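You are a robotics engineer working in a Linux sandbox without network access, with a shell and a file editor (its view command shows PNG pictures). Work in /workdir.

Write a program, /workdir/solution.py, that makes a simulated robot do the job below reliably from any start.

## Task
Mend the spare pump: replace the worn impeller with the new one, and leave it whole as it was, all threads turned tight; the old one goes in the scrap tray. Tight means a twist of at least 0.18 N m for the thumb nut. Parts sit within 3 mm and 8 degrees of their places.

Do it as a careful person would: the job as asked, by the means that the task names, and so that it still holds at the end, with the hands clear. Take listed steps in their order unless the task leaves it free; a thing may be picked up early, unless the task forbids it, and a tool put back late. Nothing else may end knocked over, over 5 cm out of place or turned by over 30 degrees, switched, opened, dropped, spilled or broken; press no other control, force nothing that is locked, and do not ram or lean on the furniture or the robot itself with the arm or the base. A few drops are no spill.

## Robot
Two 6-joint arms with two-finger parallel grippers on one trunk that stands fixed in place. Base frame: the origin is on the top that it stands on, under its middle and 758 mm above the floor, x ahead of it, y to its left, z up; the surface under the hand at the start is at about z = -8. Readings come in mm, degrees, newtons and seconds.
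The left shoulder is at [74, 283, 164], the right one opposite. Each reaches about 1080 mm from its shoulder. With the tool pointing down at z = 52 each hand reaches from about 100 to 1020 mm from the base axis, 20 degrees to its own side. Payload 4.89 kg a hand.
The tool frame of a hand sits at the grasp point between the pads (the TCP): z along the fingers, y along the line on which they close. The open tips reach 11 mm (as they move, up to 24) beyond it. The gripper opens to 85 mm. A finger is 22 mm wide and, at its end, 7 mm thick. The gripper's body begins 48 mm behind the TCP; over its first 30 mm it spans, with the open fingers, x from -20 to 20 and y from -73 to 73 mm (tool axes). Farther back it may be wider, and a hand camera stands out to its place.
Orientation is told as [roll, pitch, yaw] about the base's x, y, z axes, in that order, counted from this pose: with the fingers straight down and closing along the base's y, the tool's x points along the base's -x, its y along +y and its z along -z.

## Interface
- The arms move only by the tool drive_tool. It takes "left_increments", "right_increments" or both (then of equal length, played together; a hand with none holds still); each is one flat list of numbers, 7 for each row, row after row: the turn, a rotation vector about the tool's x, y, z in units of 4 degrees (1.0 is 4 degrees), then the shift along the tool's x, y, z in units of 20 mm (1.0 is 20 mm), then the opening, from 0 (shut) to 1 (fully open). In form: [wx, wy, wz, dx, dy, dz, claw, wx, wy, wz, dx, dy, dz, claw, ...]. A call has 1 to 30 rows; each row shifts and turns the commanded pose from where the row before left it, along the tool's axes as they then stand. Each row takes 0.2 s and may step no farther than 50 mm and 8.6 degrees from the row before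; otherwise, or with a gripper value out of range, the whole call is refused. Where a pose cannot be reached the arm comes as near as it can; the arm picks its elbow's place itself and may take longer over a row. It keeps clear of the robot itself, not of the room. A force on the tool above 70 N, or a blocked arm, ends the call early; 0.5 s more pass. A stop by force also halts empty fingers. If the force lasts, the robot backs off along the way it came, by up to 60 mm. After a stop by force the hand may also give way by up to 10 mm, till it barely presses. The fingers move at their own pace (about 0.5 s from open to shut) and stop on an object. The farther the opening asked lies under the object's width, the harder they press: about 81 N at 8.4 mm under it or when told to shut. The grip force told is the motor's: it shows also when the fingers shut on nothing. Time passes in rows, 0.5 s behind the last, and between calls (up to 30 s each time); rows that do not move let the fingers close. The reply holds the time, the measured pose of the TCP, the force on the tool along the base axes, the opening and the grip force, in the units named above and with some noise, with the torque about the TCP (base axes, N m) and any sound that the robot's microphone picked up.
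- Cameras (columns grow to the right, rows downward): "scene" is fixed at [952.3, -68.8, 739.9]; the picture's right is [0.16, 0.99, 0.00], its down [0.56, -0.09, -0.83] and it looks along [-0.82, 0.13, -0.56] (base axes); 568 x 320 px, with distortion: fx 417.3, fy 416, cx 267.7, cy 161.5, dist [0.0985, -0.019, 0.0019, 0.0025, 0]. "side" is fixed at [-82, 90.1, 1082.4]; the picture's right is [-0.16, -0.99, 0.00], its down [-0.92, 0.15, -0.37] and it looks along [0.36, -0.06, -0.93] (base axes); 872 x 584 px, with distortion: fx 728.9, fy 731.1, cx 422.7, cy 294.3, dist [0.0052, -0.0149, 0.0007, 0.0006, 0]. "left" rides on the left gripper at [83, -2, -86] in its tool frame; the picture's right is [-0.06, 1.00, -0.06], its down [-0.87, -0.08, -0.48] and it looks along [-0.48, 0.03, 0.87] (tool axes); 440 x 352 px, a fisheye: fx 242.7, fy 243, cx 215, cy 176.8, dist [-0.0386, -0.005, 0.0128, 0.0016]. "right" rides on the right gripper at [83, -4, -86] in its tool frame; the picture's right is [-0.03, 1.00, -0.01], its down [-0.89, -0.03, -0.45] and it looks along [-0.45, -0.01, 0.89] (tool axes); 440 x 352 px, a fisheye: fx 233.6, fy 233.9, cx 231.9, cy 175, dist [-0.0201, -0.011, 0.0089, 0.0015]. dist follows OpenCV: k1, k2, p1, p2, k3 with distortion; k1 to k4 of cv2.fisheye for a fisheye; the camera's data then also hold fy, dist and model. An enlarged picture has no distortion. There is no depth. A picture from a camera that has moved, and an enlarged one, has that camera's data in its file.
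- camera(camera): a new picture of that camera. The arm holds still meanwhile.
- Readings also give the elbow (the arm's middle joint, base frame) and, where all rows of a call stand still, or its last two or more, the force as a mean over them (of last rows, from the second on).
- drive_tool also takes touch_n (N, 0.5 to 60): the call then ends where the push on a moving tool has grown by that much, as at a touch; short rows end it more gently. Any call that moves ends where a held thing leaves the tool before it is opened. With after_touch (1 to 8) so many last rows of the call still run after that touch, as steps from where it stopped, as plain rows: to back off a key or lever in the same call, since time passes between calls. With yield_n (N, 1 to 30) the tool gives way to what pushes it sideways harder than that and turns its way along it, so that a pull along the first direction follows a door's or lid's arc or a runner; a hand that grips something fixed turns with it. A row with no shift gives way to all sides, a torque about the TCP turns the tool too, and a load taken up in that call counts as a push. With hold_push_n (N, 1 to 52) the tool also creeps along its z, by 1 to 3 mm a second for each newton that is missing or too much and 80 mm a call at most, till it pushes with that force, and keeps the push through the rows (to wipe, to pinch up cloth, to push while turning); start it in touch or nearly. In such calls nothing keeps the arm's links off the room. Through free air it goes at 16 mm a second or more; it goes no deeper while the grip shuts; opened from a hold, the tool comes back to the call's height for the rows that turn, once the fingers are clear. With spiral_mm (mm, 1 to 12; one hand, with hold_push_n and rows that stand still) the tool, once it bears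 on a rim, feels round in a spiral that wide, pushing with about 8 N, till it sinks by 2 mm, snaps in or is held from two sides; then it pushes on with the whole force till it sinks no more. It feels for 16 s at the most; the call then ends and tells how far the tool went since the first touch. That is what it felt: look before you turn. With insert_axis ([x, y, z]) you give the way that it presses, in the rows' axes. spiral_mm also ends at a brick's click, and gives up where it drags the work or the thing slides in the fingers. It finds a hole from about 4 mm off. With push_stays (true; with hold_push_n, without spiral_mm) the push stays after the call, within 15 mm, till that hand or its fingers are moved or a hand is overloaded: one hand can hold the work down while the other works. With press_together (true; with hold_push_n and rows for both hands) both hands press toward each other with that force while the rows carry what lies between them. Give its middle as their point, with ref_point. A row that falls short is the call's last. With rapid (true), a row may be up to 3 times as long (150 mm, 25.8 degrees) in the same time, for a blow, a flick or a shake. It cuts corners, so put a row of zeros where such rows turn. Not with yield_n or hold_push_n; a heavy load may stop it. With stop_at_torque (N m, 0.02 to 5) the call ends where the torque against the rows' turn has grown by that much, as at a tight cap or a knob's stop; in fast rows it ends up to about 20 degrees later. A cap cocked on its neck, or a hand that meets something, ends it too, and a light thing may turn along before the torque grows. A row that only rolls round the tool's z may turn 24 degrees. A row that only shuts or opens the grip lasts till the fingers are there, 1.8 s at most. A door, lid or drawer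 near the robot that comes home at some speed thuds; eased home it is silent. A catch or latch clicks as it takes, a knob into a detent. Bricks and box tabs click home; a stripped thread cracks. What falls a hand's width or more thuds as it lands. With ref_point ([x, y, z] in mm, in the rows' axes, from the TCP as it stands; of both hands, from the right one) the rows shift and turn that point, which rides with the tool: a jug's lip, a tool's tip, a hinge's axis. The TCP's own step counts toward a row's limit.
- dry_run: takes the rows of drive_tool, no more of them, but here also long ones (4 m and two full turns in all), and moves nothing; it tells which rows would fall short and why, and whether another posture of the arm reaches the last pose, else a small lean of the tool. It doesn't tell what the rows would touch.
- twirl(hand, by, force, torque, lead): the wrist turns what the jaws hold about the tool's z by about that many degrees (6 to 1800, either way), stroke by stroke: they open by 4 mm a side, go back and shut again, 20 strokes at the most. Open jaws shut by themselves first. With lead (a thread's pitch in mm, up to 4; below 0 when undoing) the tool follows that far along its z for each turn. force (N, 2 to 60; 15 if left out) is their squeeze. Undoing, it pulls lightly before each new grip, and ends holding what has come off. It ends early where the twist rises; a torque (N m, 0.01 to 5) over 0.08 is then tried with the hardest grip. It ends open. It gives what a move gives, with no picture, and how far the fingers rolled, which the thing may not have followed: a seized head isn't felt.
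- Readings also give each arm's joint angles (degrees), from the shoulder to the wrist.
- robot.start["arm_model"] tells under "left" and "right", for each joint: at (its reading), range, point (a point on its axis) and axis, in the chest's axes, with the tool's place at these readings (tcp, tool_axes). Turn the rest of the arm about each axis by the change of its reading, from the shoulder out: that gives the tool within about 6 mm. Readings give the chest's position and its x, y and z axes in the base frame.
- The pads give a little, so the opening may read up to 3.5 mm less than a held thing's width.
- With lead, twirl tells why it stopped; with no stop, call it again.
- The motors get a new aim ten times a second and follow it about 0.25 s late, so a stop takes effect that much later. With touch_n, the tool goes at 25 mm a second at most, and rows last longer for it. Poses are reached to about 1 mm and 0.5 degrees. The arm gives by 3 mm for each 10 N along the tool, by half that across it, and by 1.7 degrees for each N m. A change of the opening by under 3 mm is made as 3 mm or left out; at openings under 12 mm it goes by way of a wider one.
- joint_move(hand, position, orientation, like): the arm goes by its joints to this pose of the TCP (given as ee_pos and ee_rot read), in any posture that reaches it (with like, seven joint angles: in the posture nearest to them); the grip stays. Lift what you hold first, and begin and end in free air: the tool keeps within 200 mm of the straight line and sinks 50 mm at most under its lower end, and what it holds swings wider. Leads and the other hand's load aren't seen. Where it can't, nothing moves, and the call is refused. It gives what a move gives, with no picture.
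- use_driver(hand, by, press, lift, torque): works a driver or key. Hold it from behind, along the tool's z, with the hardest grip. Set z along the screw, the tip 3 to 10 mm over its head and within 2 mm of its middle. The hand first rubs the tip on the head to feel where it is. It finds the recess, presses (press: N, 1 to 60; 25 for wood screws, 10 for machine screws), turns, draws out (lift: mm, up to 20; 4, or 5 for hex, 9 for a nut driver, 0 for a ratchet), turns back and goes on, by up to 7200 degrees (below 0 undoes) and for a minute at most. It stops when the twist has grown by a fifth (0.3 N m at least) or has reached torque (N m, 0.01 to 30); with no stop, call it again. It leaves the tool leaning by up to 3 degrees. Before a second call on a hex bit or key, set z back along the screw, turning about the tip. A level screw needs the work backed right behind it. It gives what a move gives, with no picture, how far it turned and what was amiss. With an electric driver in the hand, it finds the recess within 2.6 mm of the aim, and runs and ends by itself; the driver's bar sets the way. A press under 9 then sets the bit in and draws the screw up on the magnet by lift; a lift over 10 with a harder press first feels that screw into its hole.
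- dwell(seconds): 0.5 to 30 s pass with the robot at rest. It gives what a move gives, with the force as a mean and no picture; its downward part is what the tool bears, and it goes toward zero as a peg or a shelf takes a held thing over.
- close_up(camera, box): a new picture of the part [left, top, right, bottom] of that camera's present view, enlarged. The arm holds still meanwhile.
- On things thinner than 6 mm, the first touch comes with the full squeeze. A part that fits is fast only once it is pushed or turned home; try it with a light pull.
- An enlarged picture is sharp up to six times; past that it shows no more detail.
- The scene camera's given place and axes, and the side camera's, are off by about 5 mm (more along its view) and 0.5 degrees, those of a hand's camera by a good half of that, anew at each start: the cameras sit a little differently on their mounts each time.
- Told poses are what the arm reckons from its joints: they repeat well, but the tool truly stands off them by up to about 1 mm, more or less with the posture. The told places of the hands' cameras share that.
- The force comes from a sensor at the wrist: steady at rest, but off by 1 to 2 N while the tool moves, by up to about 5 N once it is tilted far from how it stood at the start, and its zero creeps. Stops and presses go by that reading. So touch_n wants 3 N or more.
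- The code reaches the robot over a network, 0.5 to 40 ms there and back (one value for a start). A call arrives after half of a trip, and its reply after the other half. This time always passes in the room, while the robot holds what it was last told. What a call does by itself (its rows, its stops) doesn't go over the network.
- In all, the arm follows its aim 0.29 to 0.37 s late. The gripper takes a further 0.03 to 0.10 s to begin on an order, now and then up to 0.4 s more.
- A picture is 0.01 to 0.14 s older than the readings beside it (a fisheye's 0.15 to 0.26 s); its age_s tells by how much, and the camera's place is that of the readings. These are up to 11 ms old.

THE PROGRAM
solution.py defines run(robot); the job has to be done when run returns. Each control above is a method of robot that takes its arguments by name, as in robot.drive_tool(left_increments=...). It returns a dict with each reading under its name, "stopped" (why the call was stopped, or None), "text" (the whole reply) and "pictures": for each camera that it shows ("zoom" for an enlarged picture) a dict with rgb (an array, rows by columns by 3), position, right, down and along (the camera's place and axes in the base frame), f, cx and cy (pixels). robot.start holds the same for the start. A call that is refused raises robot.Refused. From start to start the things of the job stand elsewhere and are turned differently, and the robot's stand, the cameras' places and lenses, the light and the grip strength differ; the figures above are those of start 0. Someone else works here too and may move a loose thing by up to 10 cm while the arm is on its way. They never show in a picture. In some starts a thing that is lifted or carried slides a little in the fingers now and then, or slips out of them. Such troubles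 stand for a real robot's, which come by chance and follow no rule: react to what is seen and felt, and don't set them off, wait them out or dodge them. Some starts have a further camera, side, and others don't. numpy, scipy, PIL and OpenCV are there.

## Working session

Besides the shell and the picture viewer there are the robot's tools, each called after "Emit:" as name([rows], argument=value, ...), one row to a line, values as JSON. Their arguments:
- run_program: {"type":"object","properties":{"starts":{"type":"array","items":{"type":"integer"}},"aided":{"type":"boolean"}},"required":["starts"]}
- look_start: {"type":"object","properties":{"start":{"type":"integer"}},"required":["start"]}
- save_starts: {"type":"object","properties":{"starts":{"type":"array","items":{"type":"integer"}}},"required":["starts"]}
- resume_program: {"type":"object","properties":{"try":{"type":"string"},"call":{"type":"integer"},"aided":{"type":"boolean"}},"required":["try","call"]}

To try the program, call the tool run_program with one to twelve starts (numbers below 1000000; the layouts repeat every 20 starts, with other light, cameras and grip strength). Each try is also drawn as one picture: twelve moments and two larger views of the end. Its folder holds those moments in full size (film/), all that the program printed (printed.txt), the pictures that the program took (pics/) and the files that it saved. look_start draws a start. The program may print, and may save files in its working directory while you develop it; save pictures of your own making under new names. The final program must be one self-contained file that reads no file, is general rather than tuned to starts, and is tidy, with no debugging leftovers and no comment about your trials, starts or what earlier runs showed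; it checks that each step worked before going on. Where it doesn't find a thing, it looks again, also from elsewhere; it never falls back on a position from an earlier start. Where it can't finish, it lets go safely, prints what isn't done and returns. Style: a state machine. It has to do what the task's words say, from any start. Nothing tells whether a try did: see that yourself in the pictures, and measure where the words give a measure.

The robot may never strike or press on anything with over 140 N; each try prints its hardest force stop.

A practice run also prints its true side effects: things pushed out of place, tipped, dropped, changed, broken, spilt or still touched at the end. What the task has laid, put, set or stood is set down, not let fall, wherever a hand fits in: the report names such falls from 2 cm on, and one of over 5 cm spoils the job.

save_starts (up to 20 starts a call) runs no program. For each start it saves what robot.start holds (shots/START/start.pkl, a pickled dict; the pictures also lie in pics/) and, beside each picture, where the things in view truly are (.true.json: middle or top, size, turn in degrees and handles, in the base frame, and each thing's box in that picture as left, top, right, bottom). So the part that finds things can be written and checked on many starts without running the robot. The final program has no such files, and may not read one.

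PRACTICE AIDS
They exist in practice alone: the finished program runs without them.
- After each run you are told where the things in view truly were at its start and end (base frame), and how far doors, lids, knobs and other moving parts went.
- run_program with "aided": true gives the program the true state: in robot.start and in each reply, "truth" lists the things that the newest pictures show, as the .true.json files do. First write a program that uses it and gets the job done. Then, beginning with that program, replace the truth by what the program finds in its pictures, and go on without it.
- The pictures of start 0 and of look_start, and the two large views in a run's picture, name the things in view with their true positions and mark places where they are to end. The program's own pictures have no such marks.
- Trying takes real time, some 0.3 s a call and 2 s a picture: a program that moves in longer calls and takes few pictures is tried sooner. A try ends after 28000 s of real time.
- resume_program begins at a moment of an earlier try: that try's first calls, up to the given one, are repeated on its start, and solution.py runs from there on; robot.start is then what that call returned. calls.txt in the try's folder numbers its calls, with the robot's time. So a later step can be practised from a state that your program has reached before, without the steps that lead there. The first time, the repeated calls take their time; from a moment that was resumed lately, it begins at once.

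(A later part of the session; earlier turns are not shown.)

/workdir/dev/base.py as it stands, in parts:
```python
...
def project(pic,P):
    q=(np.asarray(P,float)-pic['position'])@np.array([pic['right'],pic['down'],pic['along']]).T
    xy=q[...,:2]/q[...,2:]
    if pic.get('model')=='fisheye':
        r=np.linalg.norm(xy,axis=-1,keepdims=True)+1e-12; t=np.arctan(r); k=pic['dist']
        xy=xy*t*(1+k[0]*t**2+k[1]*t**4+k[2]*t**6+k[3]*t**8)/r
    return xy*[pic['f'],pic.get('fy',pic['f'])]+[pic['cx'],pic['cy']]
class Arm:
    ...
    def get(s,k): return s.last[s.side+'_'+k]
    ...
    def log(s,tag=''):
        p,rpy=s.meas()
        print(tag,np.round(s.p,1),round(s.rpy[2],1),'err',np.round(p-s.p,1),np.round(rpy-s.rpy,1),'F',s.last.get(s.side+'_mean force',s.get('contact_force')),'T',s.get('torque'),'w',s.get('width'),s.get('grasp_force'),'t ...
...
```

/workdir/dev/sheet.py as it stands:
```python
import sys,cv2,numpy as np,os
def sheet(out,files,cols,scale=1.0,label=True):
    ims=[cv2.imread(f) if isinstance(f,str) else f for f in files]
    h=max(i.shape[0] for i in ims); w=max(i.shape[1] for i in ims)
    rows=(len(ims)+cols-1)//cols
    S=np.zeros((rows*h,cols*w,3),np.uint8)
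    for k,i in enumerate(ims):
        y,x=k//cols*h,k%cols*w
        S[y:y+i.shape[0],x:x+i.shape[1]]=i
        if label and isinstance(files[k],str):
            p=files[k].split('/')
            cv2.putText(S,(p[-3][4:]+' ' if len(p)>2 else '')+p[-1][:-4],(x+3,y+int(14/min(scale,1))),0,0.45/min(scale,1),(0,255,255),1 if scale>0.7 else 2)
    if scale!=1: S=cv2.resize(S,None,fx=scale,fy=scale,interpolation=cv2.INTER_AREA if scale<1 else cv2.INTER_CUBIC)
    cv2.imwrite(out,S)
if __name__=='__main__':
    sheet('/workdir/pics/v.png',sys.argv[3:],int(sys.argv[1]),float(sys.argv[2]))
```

View /workdir/pics/v.png

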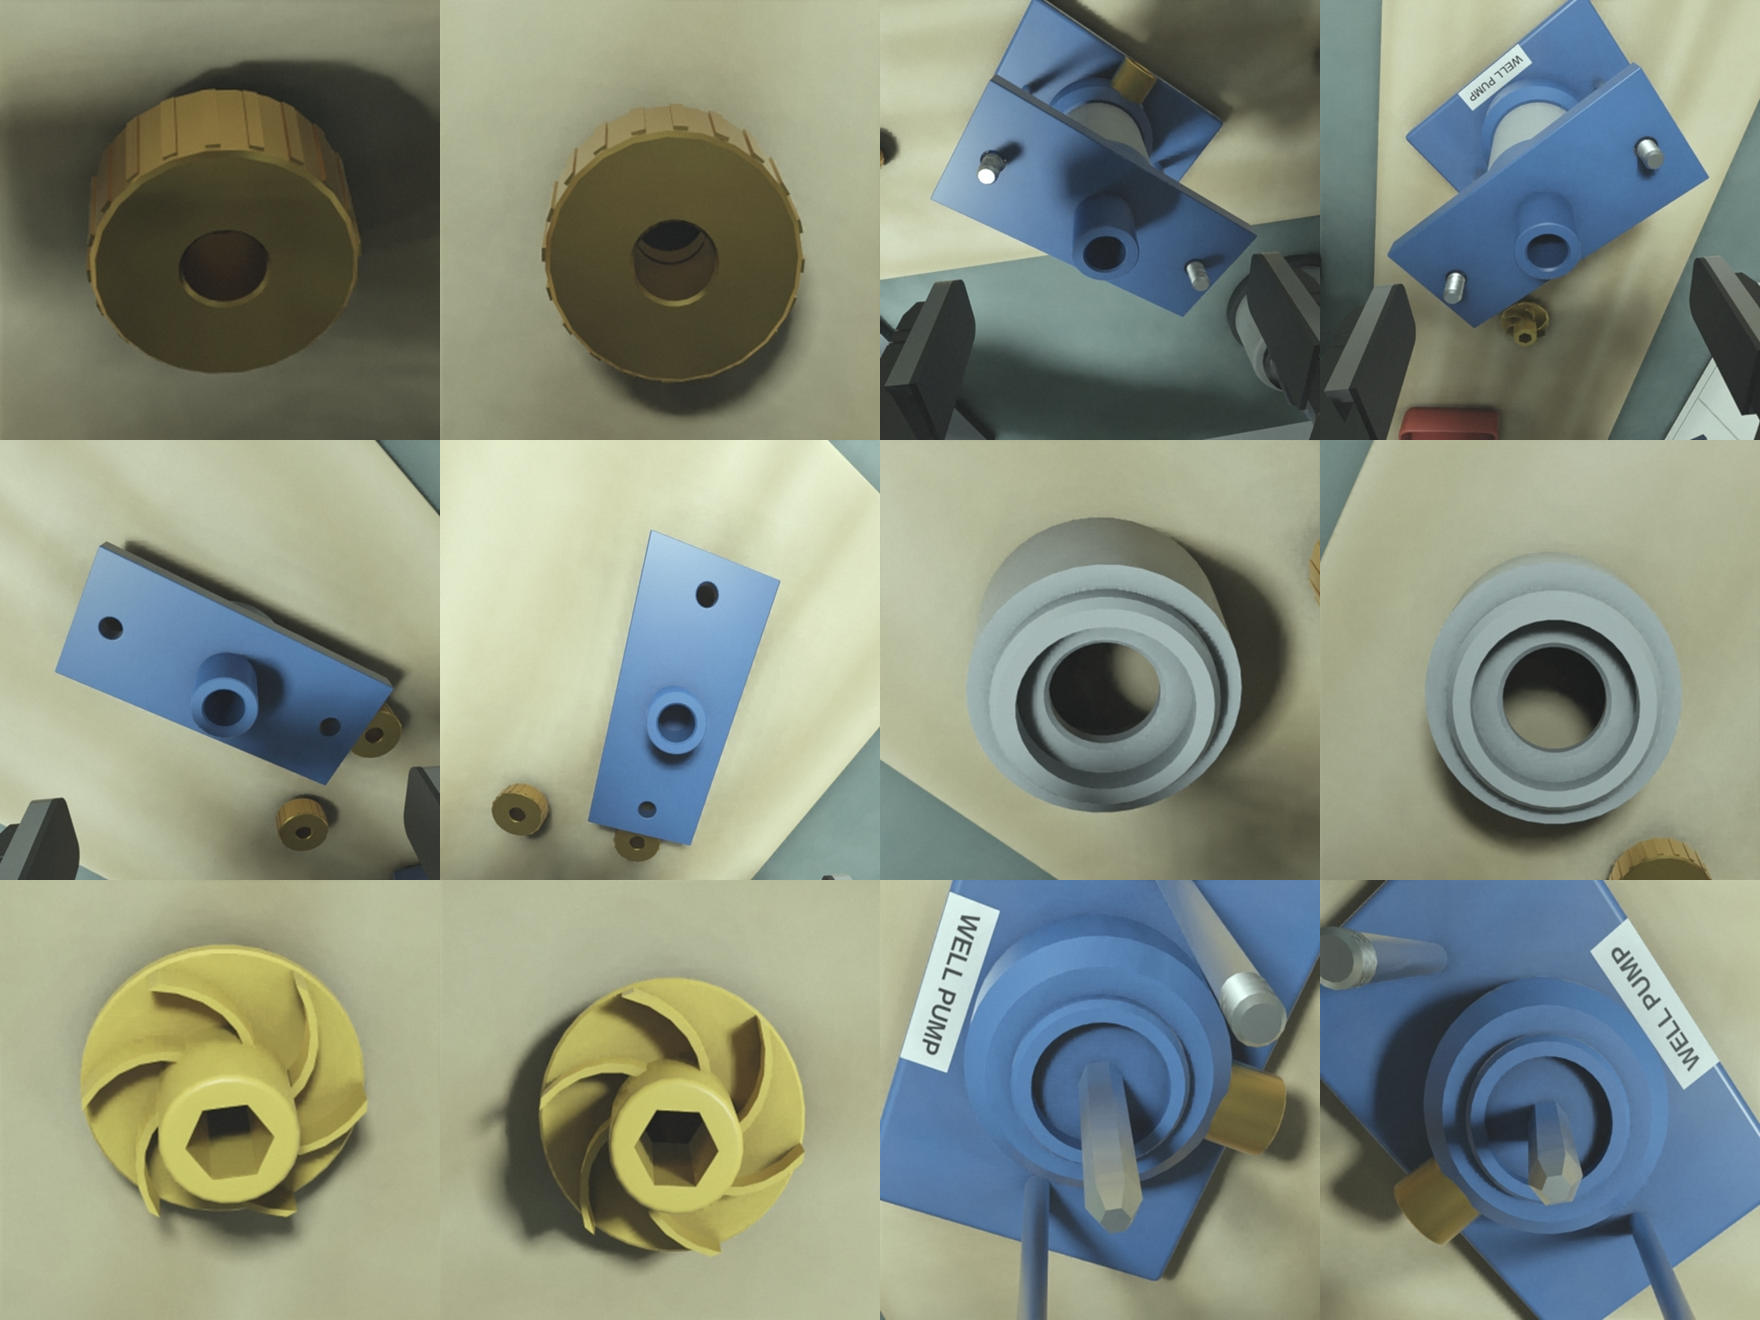

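```bash
cd /workdir; mkdir -p src; cat > src/b_geometry.py <<'E'
# ---------------------------------------------------------------- geometry

UP = np.array([0.0, 0.0, 1.0])
TOOL_DOWN = np.diag([-1.0, 1.0, -1.0])


def wrap(angle, period=360.0):
    return (angle + period / 2) % period - period / 2


def unit(v):
    return v / (np.linalg.norm(v, axis=-1, keepdims=True) + 1e-12)


def heading(angle):
    return np.array([math.cos(math.radians(angle)), math.sin(math.radians(angle)), 0.0])


def bearing(v):
    return math.degrees(math.atan2(v[1], v[0]))


def apart(a, b):
    """Distance between two points as seen from above."""
    return math.hypot(a[0] - b[0], a[1] - b[1])


def at_height(point, z):
    return np.array([point[0], point[1], z], float)


def turned(vector):
    """Rotation matrix of a rotation vector in degrees."""
    return cv2.Rodrigues(np.radians(np.asarray(vector, float)))[0]


def spun(yaw):
    return turned([0.0, 0.0, yaw])


def tool_axes(yaw, pitch=0.0, roll=0.0):
    return spun(yaw) @ turned([0.0, pitch, 0.0]) @ turned([roll, 0.0, 0.0]) @ TOOL_DOWN


def tip_reach(width):
    """How far the fingertips stand beyond the TCP at this opening."""
    return 23.8 - 57.15 * (1 - math.sqrt(1 - (width / 114.3 - 0.1) ** 2))


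class Circle:
    def __init__(self, radius, x=0.0):
        self.radius, self.centre = radius, np.array([x, 0.0])

    def depth(self, xy):
        return self.radius - np.hypot(xy[..., 0] - self.centre[0], xy[..., 1])

    def border(self, step):
        angle = np.linspace(0, 2 * np.pi, max(20, int(2 * np.pi * self.radius / step)), endpoint=False)
        normal = np.c_[np.cos(angle), np.sin(angle)]
        return self.centre + self.radius * normal, normal

    def flanks(self, eye):
        """The two points of the outline that bound it as seen from the eye, with their normals."""
        offset = eye - self.centre
        if np.linalg.norm(offset) < 1.5 * self.radius:
            return []
        swing = math.degrees(math.acos(self.radius / np.linalg.norm(offset)))
        normals = [heading(bearing(offset) + side * swing)[:2] for side in (-1, 1)]
        return [(self.centre + self.radius * n, n) for n in normals]


class Polygon:
    """Convex outline, corners counter-clockwise."""

    def __init__(self, corners):
        self.corners = np.array(corners, float)
        self.sides = np.roll(self.corners, -1, 0) - self.corners
        self.normals = unit(self.sides[:, ::-1] * [1, -1])
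        self.offsets = (self.corners * self.normals).sum(1)

    def depth(self, xy):
        return (self.offsets - xy @ self.normals.T).min(-1)

    def border(self, step):
        points, normals = [], []
        for corner, side, normal in zip(self.corners, self.sides, self.normals):
            count = max(8, int(np.linalg.norm(side) / step))
            points.append(corner + np.outer((np.arange(count) + 1) / (count + 1), side))
            normals.append(np.tile(normal, (count, 1)))
        return np.vstack(points), np.vstack(normals)

    def flanks(self, eye):
        return []


def rectangle(half_x, half_y, y=0.0):
    return Polygon([(-half_x, y - half_y), (half_x, y - half_y), (half_x, y + half_y), (-half_x, y + half_y)])


def hexagon(apothem):
    return Polygon([heading(30 + 60 * k)[:2] * apothem / math.cos(math.pi / 6) for k in range(6)])


@dataclass
class Prism:
    outline: object
    low: float
    high: float
    holes: tuple = ()
    edged: bool = True  # False: it only hides what lies behind it


class Shape:
    """A union of upright prisms, with the edges that a camera can see on it."""

    def __init__(self, step, *prisms):
        self.step, self.prisms = step, prisms
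        self.height = max(prism.high for prism in prisms)
        rims = [self._rim(outline, z) for prism in prisms if prism.edged
                for outline in (prism.outline, *prism.holes) for z in (prism.low, prism.high)]
        self.rims = np.vstack(rims + [np.zeros((0, 3, 3))])

    def contains(self, points):
        inside = np.zeros(points.shape[:-1], bool)
        for prism in self.prisms:
            level = (points[..., 2] > prism.low) & (points[..., 2] <= prism.high)
            xy = points[level][:, :2]
            solid = prism.outline.depth(xy) > 0
            for hole in prism.holes:
                solid &= hole.depth(xy) < 0
            inside[level] |= solid
        return inside

    def _rim(self, outline, z):
        """Rows of (point, tangent, direction into free air) where the outline at z is a real edge."""
        xy, normal = outline.border(self.step)
        point, normal = np.c_[xy, np.full(len(xy), z)], np.c_[normal, np.zeros(len(xy))]
        around = np.stack([a * normal + b * UP for a in (-1, 1) for b in (-1, 1)])
        free = ~self.contains(point + 0.05 * around)
        outward = unit((around * free[..., None]).sum(0))
        return np.stack([point, np.cross(UP, normal), outward], 1)[free.sum(0) % 2 == 1]

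    def edges(self, eye):
        flanks = [[(*xy, z), UP, (*normal, 0.0)] for prism in self.prisms if prism.edged
                  for xy, normal in prism.outline.flanks(eye[:2])
                  for z in np.arange(prism.low + 1, prism.high - 1, 2 * self.step)]
        return np.vstack([self.rims, np.array(flanks, float).reshape(-1, 3, 3)])


@dataclass
class Body:
    """A shape at a place: the middle of its underside, its axes, and its size along them."""
    shape: Shape
    origin: np.ndarray
    axes: np.ndarray
    scale: np.ndarray

    def to_world(self, points):
        return self.origin + (np.asarray(points, float) * self.scale) @ self.axes.T

    def to_own(self, points):
        return (points - self.origin) @ self.axes / self.scale

    def on_axis(self, z):
        return self.to_world([0.0, 0.0, z])

    @property
    def top(self):
        return self.on_axis(self.shape.height)

    @property
    def middle(self):
        return self.on_axis(self.shape.height / 2)

    @property
    def yaw(self):
        return bearing(self.axes[:, 0])

    @property
    def tilt(self):
        return math.degrees(math.acos(np.clip(self.axes[2, 2], -1, 1)))

    def moved(self, shift=(0.0, 0.0, 0.0), turn=(0.0, 0.0, 0.0)):
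        """The body turned about its middle, then shifted."""
        rotation, middle = turned(turn), self.middle
        return Body(self.shape, middle + shift + rotation @ (self.origin - middle), rotation @ self.axes, self.scale)

    def out_of(self, origin, axes):
        """The body, given in that frame, in the frame's surroundings."""
        return Body(self.shape, origin + axes @ self.origin, axes @ self.axes, self.scale)

    def into(self, origin, axes):
        return self.out_of(-axes.T @ origin, axes.T)


def fingers_shape(width):
    half, reach = width / 2, tip_reach(width)
    prisms = [Prism(rectangle(22, 45), -90, -46, edged=False)]
    for side in (-1, 1):
        prisms.append(Prism(rectangle(12, 8, side * (half + 7.4)), -22, reach + 1, edged=False))
        prisms.append(Prism(rectangle(20, 19, side * (half + 18)), -60, reach - 37, edged=False))
    return Shape(1.0, *prisms)


E
cat > src/d_vision.py <<'E'
# ---------------------------------------------------------------- seeing

def sample(image, pixels):
    flat = pixels.reshape(-1, pixels.shape[-2], 2).astype(np.float32)
    values = cv2.remap(image, flat, None, cv2.INTER_LINEAR, borderMode=cv2.BORDER_CONSTANT)
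    return values.reshape(pixels.shape[:-1] + image.shape[2:])


class View:
    """A picture, its camera, and the pose and opening of the hand that took it."""

    def __init__(self, picture, tcp, axes, width):
        self.rgb = np.ascontiguousarray(picture["rgb"])
        self.size = np.array(self.rgb.shape[1::-1])
        self.told_eye = np.array(picture["position"], float)
        self.told_axes = np.array([picture[key] for key in ("right", "down", "along")], float).T
        self.focal = np.array([picture["f"], picture.get("fy", picture["f"])])
        self.centre = np.array([picture["cx"], picture["cy"]]) + PIXEL_ORIGIN
        self.fisheye = list(picture["dist"]) if picture.get("model") == "fisheye" else None
        self.fingers = Body(fingers_shape(width), tcp, axes, np.ones(3))
        self.shade = cv2.GaussianBlur(np.log(self.rgb.astype(np.float32) + 25), (0, 0), 0.9)
        self._grains = {}
        self.mount(np.zeros(6))

    def mount(self, error):
        """Correct the told camera by a shift and a turn along its own axes."""
        self.eye = self.told_eye + self.told_axes @ error[:3]
        self.axes = self.told_axes @ turned(error[3:])
        return self

    def project(self, points):
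        local = (points - self.eye) @ self.axes
        if self.fisheye is None:
            return self.centre + self.focal * local[..., :2] / np.maximum(local[..., 2:], 1.0)
        angle = np.arctan2(np.linalg.norm(local[..., :2], axis=-1, keepdims=True), local[..., 2:])
        bent = angle * np.polyval([*self.fisheye[::-1], 1.0], np.minimum(angle, 1.2) ** 2)
        return self.centre + self.focal * bent * unit(local[..., :2])

    def shows(self, pixels, margin=2):
        return ((pixels > margin) & (pixels < self.size - 1 - margin)).all(-1)

    def pixels_per_mm(self, point):
        return self.focal[0] / np.linalg.norm(point - self.eye)

    def grain(self, blur):
        """Direction of the edges near each pixel, as a vector at twice their angle; contrast matters little."""
        blur = max(1, round(blur))
        if blur not in self._grains:
            gx = cv2.Sobel(self.shade, cv2.CV_32F, 1, 0, scale=0.125)
            gy = cv2.Sobel(self.shade, cv2.CV_32F, 0, 1, scale=0.125)
            power = (gx * gx + gy * gy).sum(2)
            floor = 2e-4 + 3 * np.median(power) + 0.5 * cv2.GaussianBlur(power, (0, 0), 3)
            field = np.dstack([(gx * gx - gy * gy).sum(2), (2 * gx * gy).sum(2)]) / (power + floor)[..., None]
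            self._grains[blur] = cv2.GaussianBlur(field, (0, 0), blur)
        return self._grains[blur]

    def hidden(self, points, screens):
        steps = np.geomspace(0.4, 130, 48)[:, None, None]
        rays = points + steps * unit(self.eye - points)
        hidden = np.zeros(len(points), bool)
        for body in [self.fingers, *screens]:
            hidden |= body.shape.contains(body.to_own(rays)).any(0)
        return hidden

    def visible_edges(self, body, screens):
        """Edge points of the body in its own frame, where they show, and the edges' normals there."""
        point, tangent, outward = body.shape.edges(body.to_own(self.eye)).transpose(1, 0, 2)
        pixel = self.project(body.to_world(point))
        normal = unit(self.project(body.to_world(point + 0.2 * tangent)) - pixel)[:, ::-1] * [1, -1]
        keep = self.shows(pixel) & ~self.hidden(body.to_world(point + 0.1 * outward), screens)
        return point[keep], pixel[keep], normal[keep]

    def nearest_edges(self, pixel, normal, reach):
        """How far along each normal the picture has an edge, and how clearly."""
        offsets = np.arange(-math.ceil(reach) - 2, math.ceil(reach) + 3)
        line = pixel[:, None] + offsets[:, None] * normal[:, None]
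        along = (normal[:, ::-1] * [1, -1])[:, None]
        left, middle, right = (sample(self.shade, np.clip(line + k * along, 0, self.size - 1)) for k in (-2, 0, 2))
        profile = (left + middle + right) / 3
        across = np.linalg.norm(profile[:, 2:] - profile[:, :-2], axis=-1) / 2
        aslant = np.linalg.norm(right - left, axis=-1)[:, 2:-2] / 4
        before, here, after, offsets = across[:, :-2], across[:, 1:-1], across[:, 2:], offsets[2:-2]
        clarity = here ** 2 / (here ** 2 + 0.02 ** 2) * ((here >= before) & (here > after) & (aslant < 0.45 * here))
        best = (clarity * np.exp(-(offsets / reach) ** 2)).argmax(1)
        pick = np.arange(len(pixel)), best
        bend = np.minimum(before[pick] - 2 * here[pick] + after[pick], -1e-6)
        return offsets[best] + np.clip((before[pick] - after[pick]) / (2 * bend), -0.5, 0.5), clarity[pick]


def lattice(reach, step):
    """Level shifts on a grid within a radius."""
    line = np.arange(-round(reach / step), round(reach / step) + 1) * step
    x, y = np.meshgrid(line, line)
    near = np.hypot(x, y) <= reach + step / 2
    return np.c_[x[near], y[near], np.zeros(near.sum())]


def scan(views, guesses, shifts, blur, screens=()):
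    """For each guess its best shift; returns (score, body), best first."""
    results = []
    for guess in guesses:
        score = np.zeros(len(shifts))
        for view in views:
            point, _, normal = view.visible_edges(guess, [guess, *screens])
            if len(point) < 15:
                continue
            stride = 1 + len(point) // 220
            point, (nx, ny) = guess.to_world(point[::stride]), normal[::stride].T
            grain = sample(view.grain(blur * view.pixels_per_mm(guess.middle)), view.project(point + shifts[:, None]))
            score += (grain[..., 0] * (nx * nx - ny * ny) + grain[..., 1] * 2 * nx * ny).mean(1) / len(views)
        results.append((score.max(), guess.moved(shifts[score.argmax()])))
    return sorted(results, key=lambda result: -result[0])


def fit(views, build, spread, reaches, screens=()):
    """Adjust the numbers that build() turns into bodies until their edges lie on the pictures' edges.

    spread: how far each number is expected to lie from zero; reaches: the search width of each round, in mm.
    Returns the numbers and, for each body, the share of its edges that was found in place.
    """
    spread = np.asarray(spread, float)
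    numbers = np.zeros(len(spread))
    for reach in reaches:
        bodies, pairs = build(numbers), []
        for view in views:
            for index, body in enumerate(bodies):
                point, pixel, normal = view.visible_edges(body, [*bodies, *screens])
                if len(point):
                    span = max(2.5, reach * view.pixels_per_mm(body.middle))
                    offset, clarity = view.nearest_edges(pixel, normal, span)
                    pairs.append((view, index, point, normal, (pixel * normal).sum(1) + offset, clarity, span))
        if not pairs:
            return numbers, np.zeros(len(bodies))

        def misses(trial):
            placed = build(trial)
            return np.concatenate([((view.project(placed[index].to_world(point)) * normal).sum(1) - goal) / (0.35 * span)
                                   for view, index, point, normal, goal, _, span in pairs])

        clarity = np.concatenate([pair[5] for pair in pairs])
        miss = misses(numbers)
        slope = np.stack([(misses(numbers + 0.01 * nudge) - miss) / 0.01 for nudge in np.diag(spread)], 1)
        step = np.zeros(len(spread))
        for _ in range(6):
            weighted = slope.T * (0.1 * clarity / (1 + (miss + slope @ step) ** 2))
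            step = -np.linalg.solve(weighted @ slope + np.eye(len(spread)), weighted @ miss + numbers / spread)
        numbers = numbers + step * spread
    found = (np.abs(misses(numbers)) < 2) & (clarity > 0.3)
    owner = np.concatenate([np.full(len(pair[2]), pair[1]) for pair in pairs])
    return numbers, np.array([found[owner == k].sum() / max(30, (owner == k).sum()) for k in range(len(bodies))])


def settle(views, guess, spread, screens=(), reaches=(1.6, 1.0, 0.6, 0.45)):
    """Fit one body; spread is its leeway in x, y, z and about them. Returns the share of edges found and the body."""
    numbers, share = fit(views, lambda n: [guess.moved(n[:3], n[3:])], spread, reaches, screens)
    return share[0], guess.moved(numbers[:3], numbers[3:])


E
cat > src/a_head.py <<'E'
import math
from dataclasses import dataclass

import cv2
import numpy as np

PIXEL_ORIGIN = 0.0

E
cat > dev/vis.py <<'E'
import sys,pickle,glob,time
sys.path.insert(0,'/workdir/dev')
from sheet import sheet
for f in sorted(glob.glob('/workdir/src/*.py')): exec(compile(open(f).read(),f,'exec'))
np.set_printoptions(precision=2,suppress=True,linewidth=200)
def draw(view,bodies,screens=(),k=1):
    im=cv2.resize(view.rgb[...,::-1].copy(),None,fx=k,fy=k,interpolation=cv2.INTER_CUBIC)
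    for b in bodies:
        p,px,n=view.visible_edges(b,[*bodies,*screens])
        if not len(p): continue
        sp=max(2.5,.45*view.pixels_per_mm(b.middle)); o,c=view.nearest_edges(px,n,sp)
        for q,oo,cc in zip(px,o,c): cv2.circle(im,(int(((q[0]+.5)*k-.5)*16),int(((q[1]+.5)*k-.5)*16)),14,(0,255,0) if cc>.3 and abs(oo)<.7*sp else (0,0,255),-1,cv2.LINE_AA,4)
    return im
def geo():
    L=pickle.load(open('/workdir/dev/geo.pkl','rb')); D={}
    for name,pic,(p,rpy),w,t in L: D.setdefault(name,[]).append(View(pic,p,tool_axes(rpy[2],rpy[1],rpy[0]),w))
    return D
E
cat > dev/v1.py <<'E'
from vis import *
import vis
for po in (-0.5,0.5,0):
    vis.PIXEL_ORIGIN=po
    D=geo(); V=D['head']
    HEAD=Shape(2.5,Prism(Circle(25.8),0,12),Prism(rectangle(61.7,26.7),12,20.6),Prism(Circle(10.7),20.6,44.3,(Circle(6.9),)))
    g=Body(HEAD,np.array([226,86,102.]),spun(-146),np.array([.98,.98,1.054]))
    def build(n):
        for v in V: v.mount(n[6:12])
        return [Body(HEAD,g.origin+n[:3],turned([*n[12:14],0])@spun(-146+n[3]),g.scale+n[[4,4,5]])]
    t=time.time()
    n,sh=fit(V,build,[5,5,.3,3,.05,.05,3,3,3,.4,.4,.4,1,1],(5,4,3,2,1.5,1,.7,.5,.5)); print(n,sh,time.time()-t)
B=build(n)
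for v in V: 
    s,b=settle([v],B[0],[3,3,.01,.01,.01,2]); print(s,b.origin-B[0].origin,b.yaw-B[0].yaw)
sheet('/workdir/pics/v.png',[draw(v,B) for v in V],3)
E
cd dev; python3 v1.py
```

```text
[-0.14  0.14 -0.   -0.14 -0.01 -0.03 -0.74 -0.59 -0.56  0.21  0.29  0.02 -0.09 -0.05] [0.72] 0.2484910488128662
[-0.14  0.14 -0.   -0.24 -0.01 -0.03 -0.36 -0.4  -0.44  0.14  0.29  0.1  -0.04 -0.04] [0.72] 0.22763514518737793
[-0.15  0.15 -0.   -0.19 -0.01 -0.03 -0.5  -0.55 -0.45  0.16  0.27  0.06 -0.02 -0.02] [0.72] 0.23161530494689941
0.7940074906367042 [0.41 0.36 0.  ] 0.1436738145218328
0.7129629629629629 [ 0.02 -0.01 -0.  ] -0.06294974001406217
0.7265917602996255 [-0.   -0.22  0.  ] 0.09449884161139721
0.6704119850187266 [-0.05  0.16 -0.  ] -0.09570395828697542
0.7617021276595745 [-0.13 -0.11 -0.  ] -0.06969239791001769
0.7680608365019012 [ 0.1   0.07 -0.  ] -0.03881146770342525
```

View /workdir/pics/v.png

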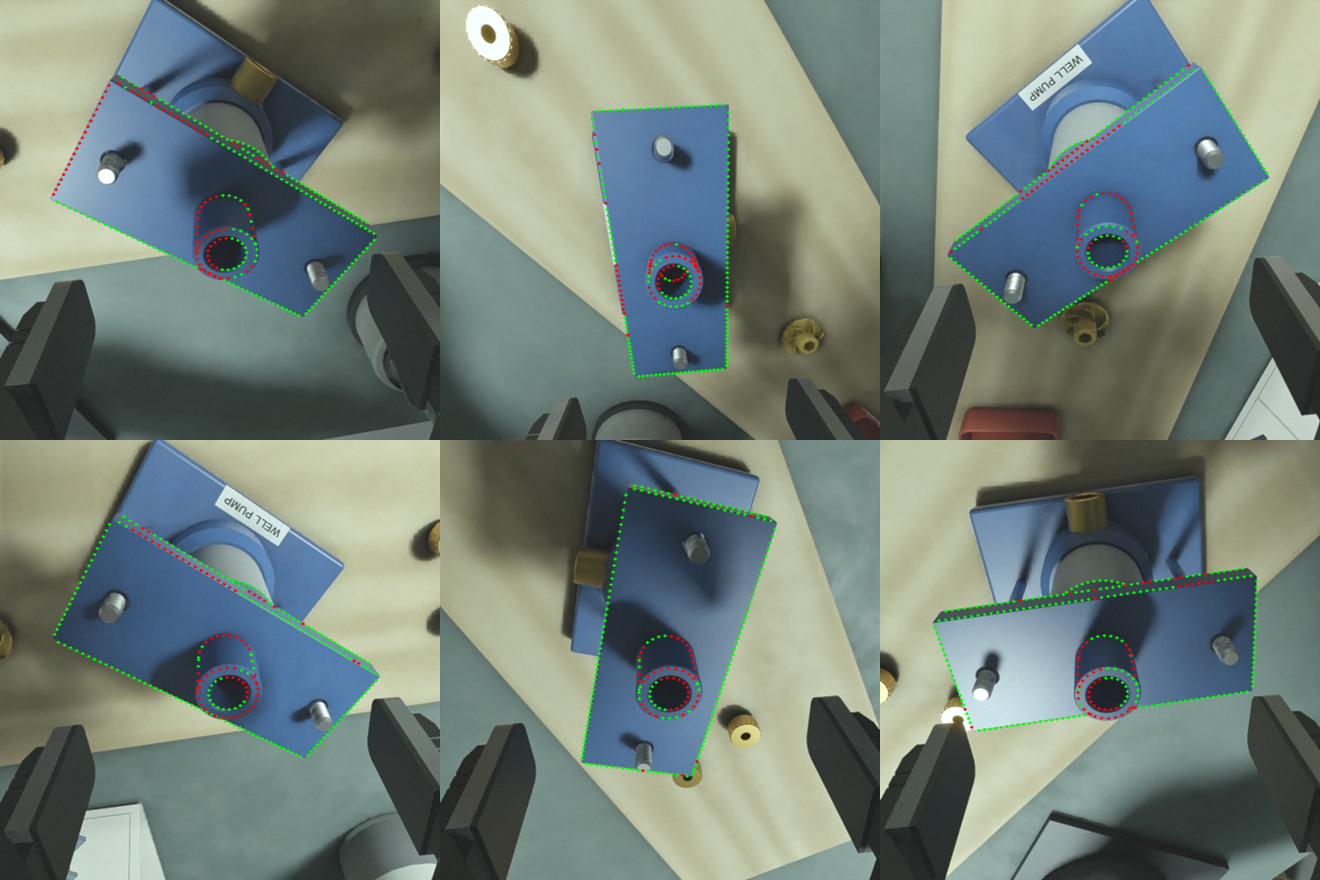

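```bash
cd /workdir/dev; cat > v2.py <<'E'
from vis import *
from scipy.ndimage import maximum_filter
D=geo(); M=np.array([-.5,-.55,-.45,.16,.27,.06])
for vs in D.values():
    for v in vs: v.mount(M)
S=np.array([.975,.975,1.05])
def score(V,body,outline,z,scr=()):
    xy,nr=outline.border(.7); P=np.c_[xy,np.full(len(xy),z)]; T=np.c_[-nr[:,1],nr[:,0],0*xy[:,0]]; out=[]
    for v in V:
        px=v.project(body.to_world(P)); n=unit(v.project(body.to_world(P+.2*T))-px)[:,::-1]*[1,-1]; g=sample(v.grain(1),px[None])[0]
        out.append((g[:,0]*(n[:,0]**2-n[:,1]**2)+g[:,1]*2*n[:,0]*n[:,1]).mean())
    return np.mean(out)
def peaks(name,V,body,rs,zs,mk=Circle,top=12):
    m=np.array([[score(V,body,mk(r),z) for r in rs] for z in zs])
    pk=np.argwhere((m==maximum_filter(m,(5,5)))); pk=sorted(pk,key=lambda p:-m[tuple(p)])[:top]
    print(name,'; '.join(f'r{rs[j]:.2f} z{zs[i]:.2f} ({m[i,j]:.2f})' for i,j in pk))
def centre(V,p,outline,z,yaws=(0,)):
    best=(-1,)
    for zz in z+np.arange(-2,2.1,1):
      for sc in (.92,.96,1,1.04,1.08):
        sh=Shape(1,Prism(outline,zz-.1,zz))
        r=scan(V,[Body(sh,np.array(p,float),spun(y),S*[sc,sc,1]) for y in yaws],lattice(2,.25),.1)[0]
        if r[0]>best[0]: best=r
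    b=best[1]; print('centre',round(best[0],2),b.origin,b.yaw); return Body(b.shape,b.origin,b.axes,S)
A=np.arange
b=centre(D['nut'],[330,229.5,0],Circle(3.9),16); peaks('nut',D['nut'],b,A(3,13.5,.15),A(0,18,.4),top=7)
b=centre(D['bowl1'],[226,86,73.5],Circle(16.5),32.5); peaks('bowl1',D['bowl1'],b,A(7,27,.2),A(15,35,.4))
b=centre(D['bowl0_free'],[250,-150,0],Circle(16.5),32.5); peaks('bowl0_free',D['bowl0_free'],b,A(7,27,.2),A(-2,35,.4))
b=centre(D['imp1_free'],[280,-39,0],hexagon(4.9),25.8,(-121,-119,-117,-115)); peaks('imp',D['imp1_free'],b,A(6,21,.15),A(0,28,.4),top=8); peaks('hex',D['imp1_free'],b,A(4,6,.05),A(22,28,.2),hexagon,2)
b=centre(D['foot'],[226,86,0],Circle(16.5),48.5,(-146,)); peaks('foot',D['foot']+D['footw'],b,A(14,35,.2),A(10,52,.5)); peaks('shaft',D['foot']+D['imp0'],b,A(1.5,6,.1),A(88,106,.3),hexagon,4)
for x in (47.5,47.9,48.3): peaks('rod',D['head'],b,A(2,5,.1),A(126,133,.3),lambda r:Circle(r,x),2)
peaks('footplate',D['footw'],b,A(66,72,.2),A(-2,16,.4),lambda r:rectangle(r,r-20.7),4)
b=Body(b.shape,np.array([225.85,86.15,0]),spun(-146.2),S)
peaks('headplate',D['head'],b,A(60,63,.1),A(104,122,.25),lambda r:rectangle(r,r-35),3)
peaks('boss',D['head'],b,A(5,12,.15),A(114,146,.4),top=5)
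peaks('skirt',D['head'],b,A(24,28,.15),A(90,104,.4),top=2)
E
python3 v2.py; cd ..; P=runs/008_start0/pics; python3 dev/sheet.py 4 1 $P/134_zoom.png $P/152_zoom.png $P/169_zoom.png $P/216_zoom.png
```

```text
centre 0.45 [330.5  229.25   0.  ] 0.0
nut r4.05 z15.20 (0.49); r11.85 z16.00 (0.45); r12.30 z15.20 (0.44); r12.45 z4.80 (0.24); r3.75 z1.20 (0.12); r4.65 z3.20 (0.12); r10.20 z0.80 (0.11)
centre 0.64 [226.   86.   73.5] 0.0
bowl1 r16.40 z32.60 (0.67); r10.40 z25.80 (0.63); r9.00 z25.40 (0.62); r25.60 z27.00 (0.59); r9.60 z27.40 (0.51); r19.80 z32.60 (0.49); r21.20 z30.60 (0.48); r11.20 z27.40 (0.46); r21.00 z26.20 (0.35); r16.60 z26.20 (0.31); r16.00 z27.80 (0.30); r18.40 z21.40 (0.30)
centre 0.72 [ 250.25 -150.5     0.  ] 0.0
bowl0_free r16.40 z32.40 (0.73); r10.40 z25.60 (0.70); r25.80 z26.80 (0.59); r19.80 z32.80 (0.58); r21.20 z30.40 (0.58); r15.60 z34.80 (0.43); r11.20 z20.40 (0.39); r16.00 z28.00 (0.39); r15.20 z29.20 (0.35); r25.60 z-0.40 (0.35); r17.00 z25.20 (0.34); r14.40 z32.40 (0.33)
centre 0.17 [280.25 -37.25   0.  ] -115.0
imp r19.20 z14.00 (0.36); r19.20 z16.40 (0.30); r7.20 z26.40 (0.26); r6.15 z26.40 (0.25); r7.20 z16.00 (0.25); r20.70 z18.40 (0.22); r20.70 z13.60 (0.21); r10.95 z25.60 (0.21)
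hex r5.75 z22.80 (0.18); r5.40 z24.00 (0.18)
centre 0.44 [225.75  86.25   0.  ] -146.0
foot r33.00 z37.50 (0.47); r16.40 z49.00 (0.44); r27.40 z43.50 (0.43); r21.20 z46.50 (0.39); r20.00 z49.50 (0.34); r19.00 z40.00 (0.29); r21.00 z38.50 (0.28); r22.80 z51.50 (0.28); r20.40 z35.50 (0.28); r33.80 z22.00 (0.25); r32.60 z12.50 (0.22); r26.60 z35.00 (0.22)
shaft r2.40 z105.40 (0.25); r5.20 z100.30 (0.17); r5.20 z97.60 (0.16); r5.20 z92.80 (0.16)
rod r2.60 z129.90 (0.34); r3.70 z128.40 (0.32)
rod r3.70 z128.10 (0.33); r2.60 z129.60 (0.31)
rod r3.70 z127.80 (0.29); r2.70 z129.30 (0.26)
footplate r68.00 z14.00 (0.55); r71.80 z6.00 (0.35)
headplate r61.30 z117.50 (0.64); r62.90 z115.00 (0.43)
boss r7.40 z140.00 (0.67); r11.75 z140.40 (0.52); r9.50 z136.40 (0.37); r9.35 z143.60 (0.35); r11.00 z114.00 (0.24)
skirt r24.60 z93.60 (0.13); r26.40 z90.80 (0.07)
```

View /workdir/pics/v.png

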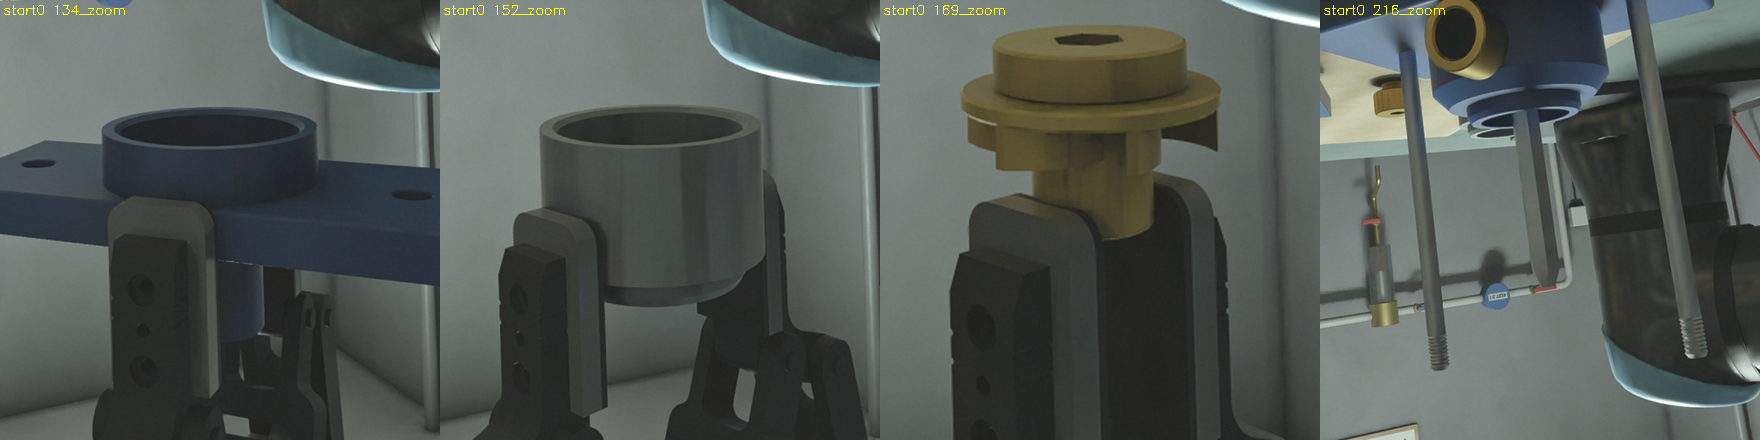

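```bash
cd /workdir/dev; sed -i '/^b=centre(D\[.nut/,$d' v2.py; cat >> v2.py <<'E'
if __name__=='__main__':
  for key,p in (('imp1_free',[280,-39,0]),):
    b=centre(D[key],p,hexagon(5.1),25.8,A(-150,-90,3)); peaks('imp',D[key],b,A(6,21,.15),A(0,28,.4),top=8); peaks('hex',D[key],b,A(4,6,.05),A(22,28,.2),hexagon,2)
  L=pickle.load(open('geo.pkl','rb'))
  for i in (18,21,22,23,34): print([(t['name'],t['centre'],t['yaw']) for t in L[i][4] if 'impeller' in t['name']])
  b=Body(b.shape,np.array([226,86,73.5]),spun(-146.2),S)
  peaks('imp1',D['imp1'],b,A(6,21,.15),A(0,28,.4),top=8)
  for y in (-149,-146,-143,-116): peaks('hex',D['imp1'],b.moved(turn=[0,0,y+146.2]),A(4,6,.05),A(22,28,.2),hexagon,1)
  b=Body(b.shape,np.array([226,86,102]),spun(-146.2),S)
  peaks('hole',D['head'],b,A(3,6,.1),A(19,22,.3),lambda r:Circle(r,47.9),3)
  peaks('plate',D['head'],b,A(61,62,.1),A(6,16,.2),lambda r:rectangle(r,r-34.8),3)
  sheet('/workdir/pics/v.png',[v.rgb[...,::-1].copy() for k in ('imp1','imp1_held','head_held','bowl1_held','bowl0_held','imp0_held') for v in D[k]],4)
E
python3 v2.py
```

```text
centre 0.68 [280.25 -39.25   0.  ] -147.0
imp r9.00 z26.00 (0.62); r19.65 z9.60 (0.60); r9.30 z18.80 (0.26); r9.30 z17.20 (0.25); r8.10 z21.20 (0.23); r7.50 z18.40 (0.22); r6.60 z12.40 (0.21); r20.85 z15.20 (0.20)
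hex r4.95 z26.80 (0.69); r4.35 z24.00 (0.29)
[('impeller', [204.0, -76.0, 13.0], 151.0), ('impeller', [226.0, 86.0, 87.0], -146.0)]
[('impeller', [204.0, -76.0, 13.0], 151.0), ('impeller', [226.0, 86.0, 87.0], -146.0)]
[('impeller', [204.0, -76.0, 13.0], 151.0), ('impeller', [280.0, -39.0, 13.0], -117.0)]
[('impeller', [204.0, -76.0, 13.0], 151.0), ('impeller', [280.0, -39.0, 13.0], -117.0)]
[('impeller', [204.0, -76.0, 13.0], 151.0), ('worn impeller', [216.0, -218.0, 13.0], -129.0)]
imp1 r19.50 z9.60 (0.48); r19.95 z8.00 (0.45); r8.70 z26.00 (0.43); r20.85 z6.00 (0.32); r20.85 z2.80 (0.30); r20.85 z0.00 (0.27); r9.45 z16.80 (0.23); r20.85 z13.20 (0.22)
hex r5.15 z27.80 (0.20)
hex r5.15 z27.80 (0.20)
hex r5.15 z27.80 (0.20)
hex r5.05 z27.80 (0.31)
hole r3.60 z21.10 (0.29)
plate r61.90 z14.20 (0.28)
```

View /workdir/pics/v.png

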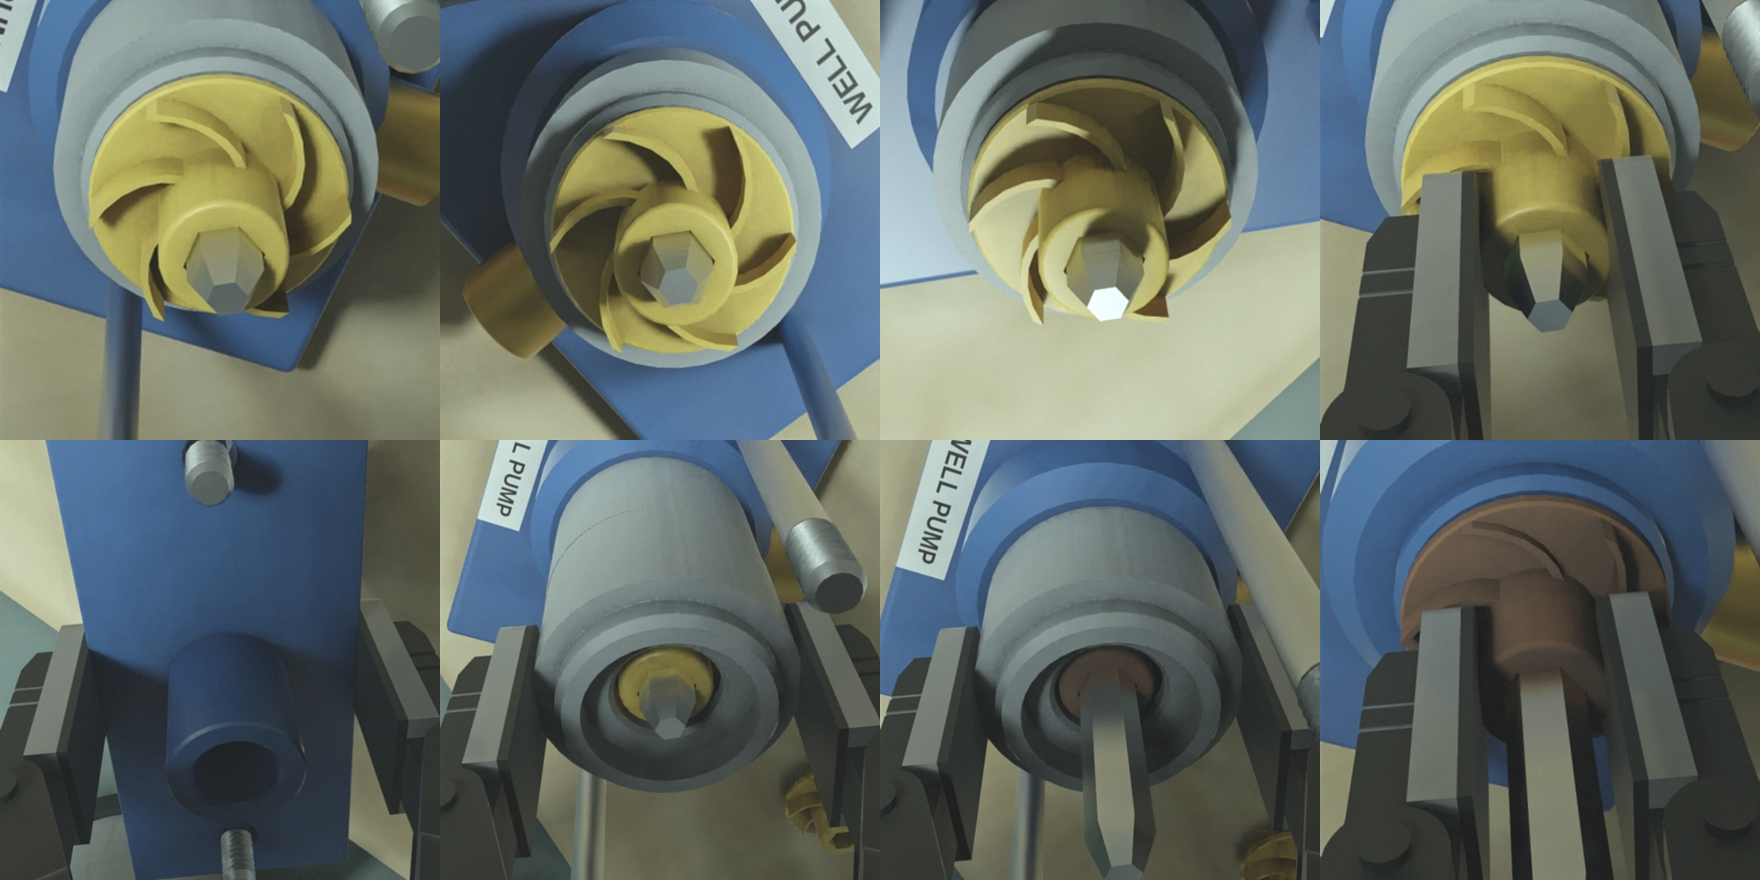

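```bash
cd /workdir/dev; python3 - <<'E'
from vis import *
D=geo()
def crop(im,x,y,r=70): return cv2.resize(im[y-r:y+r,x-r:x+r],(440,440),interpolation=cv2.INTER_CUBIC)
P='/workdir/runs/008_start0/pics/'
sheet('/workdir/pics/v.png',[crop(cv2.imread(P+'161_zoom.png'),233,268),crop(cv2.imread(P+'159_zoom.png'),225,250),crop(D['imp1'][1].rgb[...,::-1],235,268),crop(D['imp0'][1].rgb[...,::-1],235,250,90)],4)
E
```

```text
(no output)
```

View /workdir/pics/v.png

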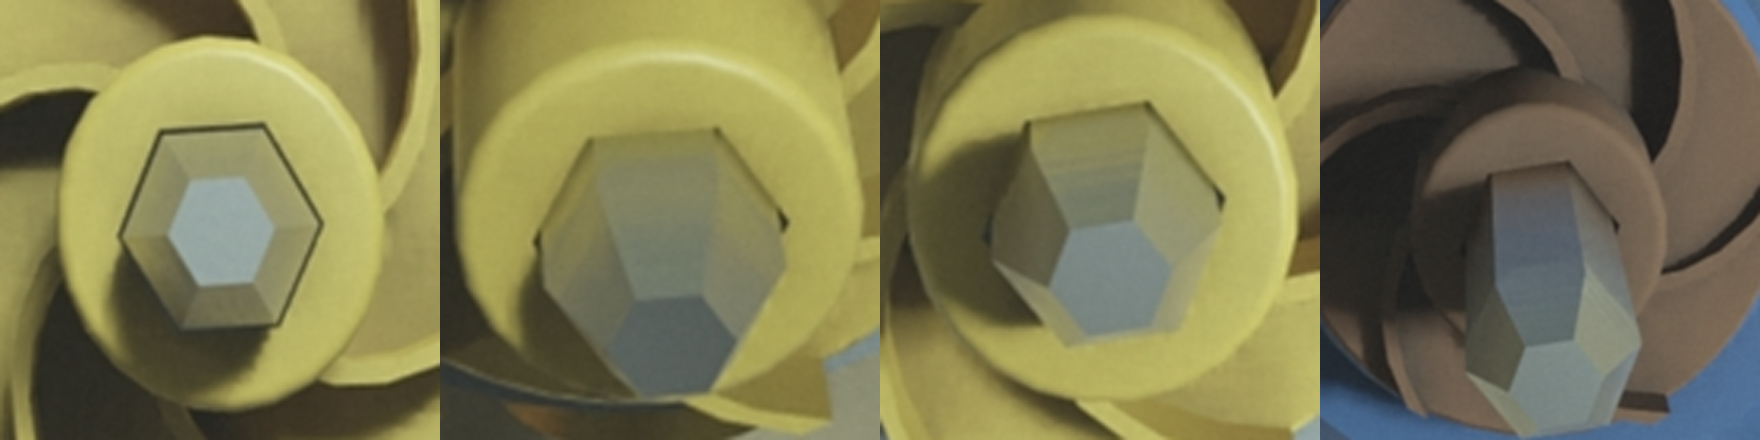

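```bash
cd /workdir; python3 - <<'E'
s=open('src/b_geometry.py').read()
s=s.replace("heading(30 + 60 * k)","heading(60 * k)")
s=s.replace('''    edged: bool = True  # False: it only hides what lies behind it
''','''    shows: tuple = ("low", "high", "flanks")  # which of its edges are there to be seen
''')
s=s.replace('''    def __init__(self, step, *prisms):
        self.step, self.prisms = step, prisms
        self.height = max(prism.high for prism in prisms)
        rims = [self._rim(outline, z) for prism in prisms if prism.edged
                for outline in (prism.outline, *prism.holes) for z in (prism.low, prism.high)]
''','''    def __init__(self, step, *prisms, ridges=()):
        self.step, self.prisms = step, prisms
        self.height = max(prism.high for prism in prisms)
        rims = [self._rim(outline, z) for prism in prisms for outline in (prism.outline, *prism.holes)
                for end, z in (("low", prism.low), ("high", prism.high)) if end in prism.shows]
        rims += [np.stack([line, unit(np.gradient(line, axis=0)), np.tile(UP, (len(line), 1))], 1) for line in ridges]
''')
s=s.replace("for prism in self.prisms if prism.edged","for prism in self.prisms if \"flanks\" in prism.shows").replace("edged=False","shows=()")
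open('src/b_geometry.py','w').write(s)
E
cd dev; python3 - <<'E'
from v2 import *
b=Body(None,np.array([280.25,-39.25,0]),spun(-117),S)
ims=[]
for z in (15,16):
  for v in D['imp1_free']:
    a,r=np.meshgrid(np.arange(0,120,.15),np.arange(8,21,.05))
    P=np.dstack([r*np.cos(np.radians(a)),r*np.sin(np.radians(a)),z+0*r])
    im=np.mean([sample(v.rgb,v.project(b.to_world(P@spun(60*k).T))) for k in range(6)],0)
    im=np.clip((im-im.mean())*2.5+128,0,255).astype(np.uint8)[...,::-1].copy()
    for x in range(0,120,10): cv2.putText(im,str(x),(int(x/.15),10),0,.35,(0,0,255)); im[::8,int(x/.15)]=(0,0,255)
    for y in range(8,21,2): cv2.putText(im,str(y),(0,int((y-8)/.05)+10),0,.35,(255,0,0)); im[int((y-8)/.05),::8]=(255,0,0)
    ims.append(im)
sheet('/workdir/pics/v.png',ims,2)
E
```

```text
(no output)
```

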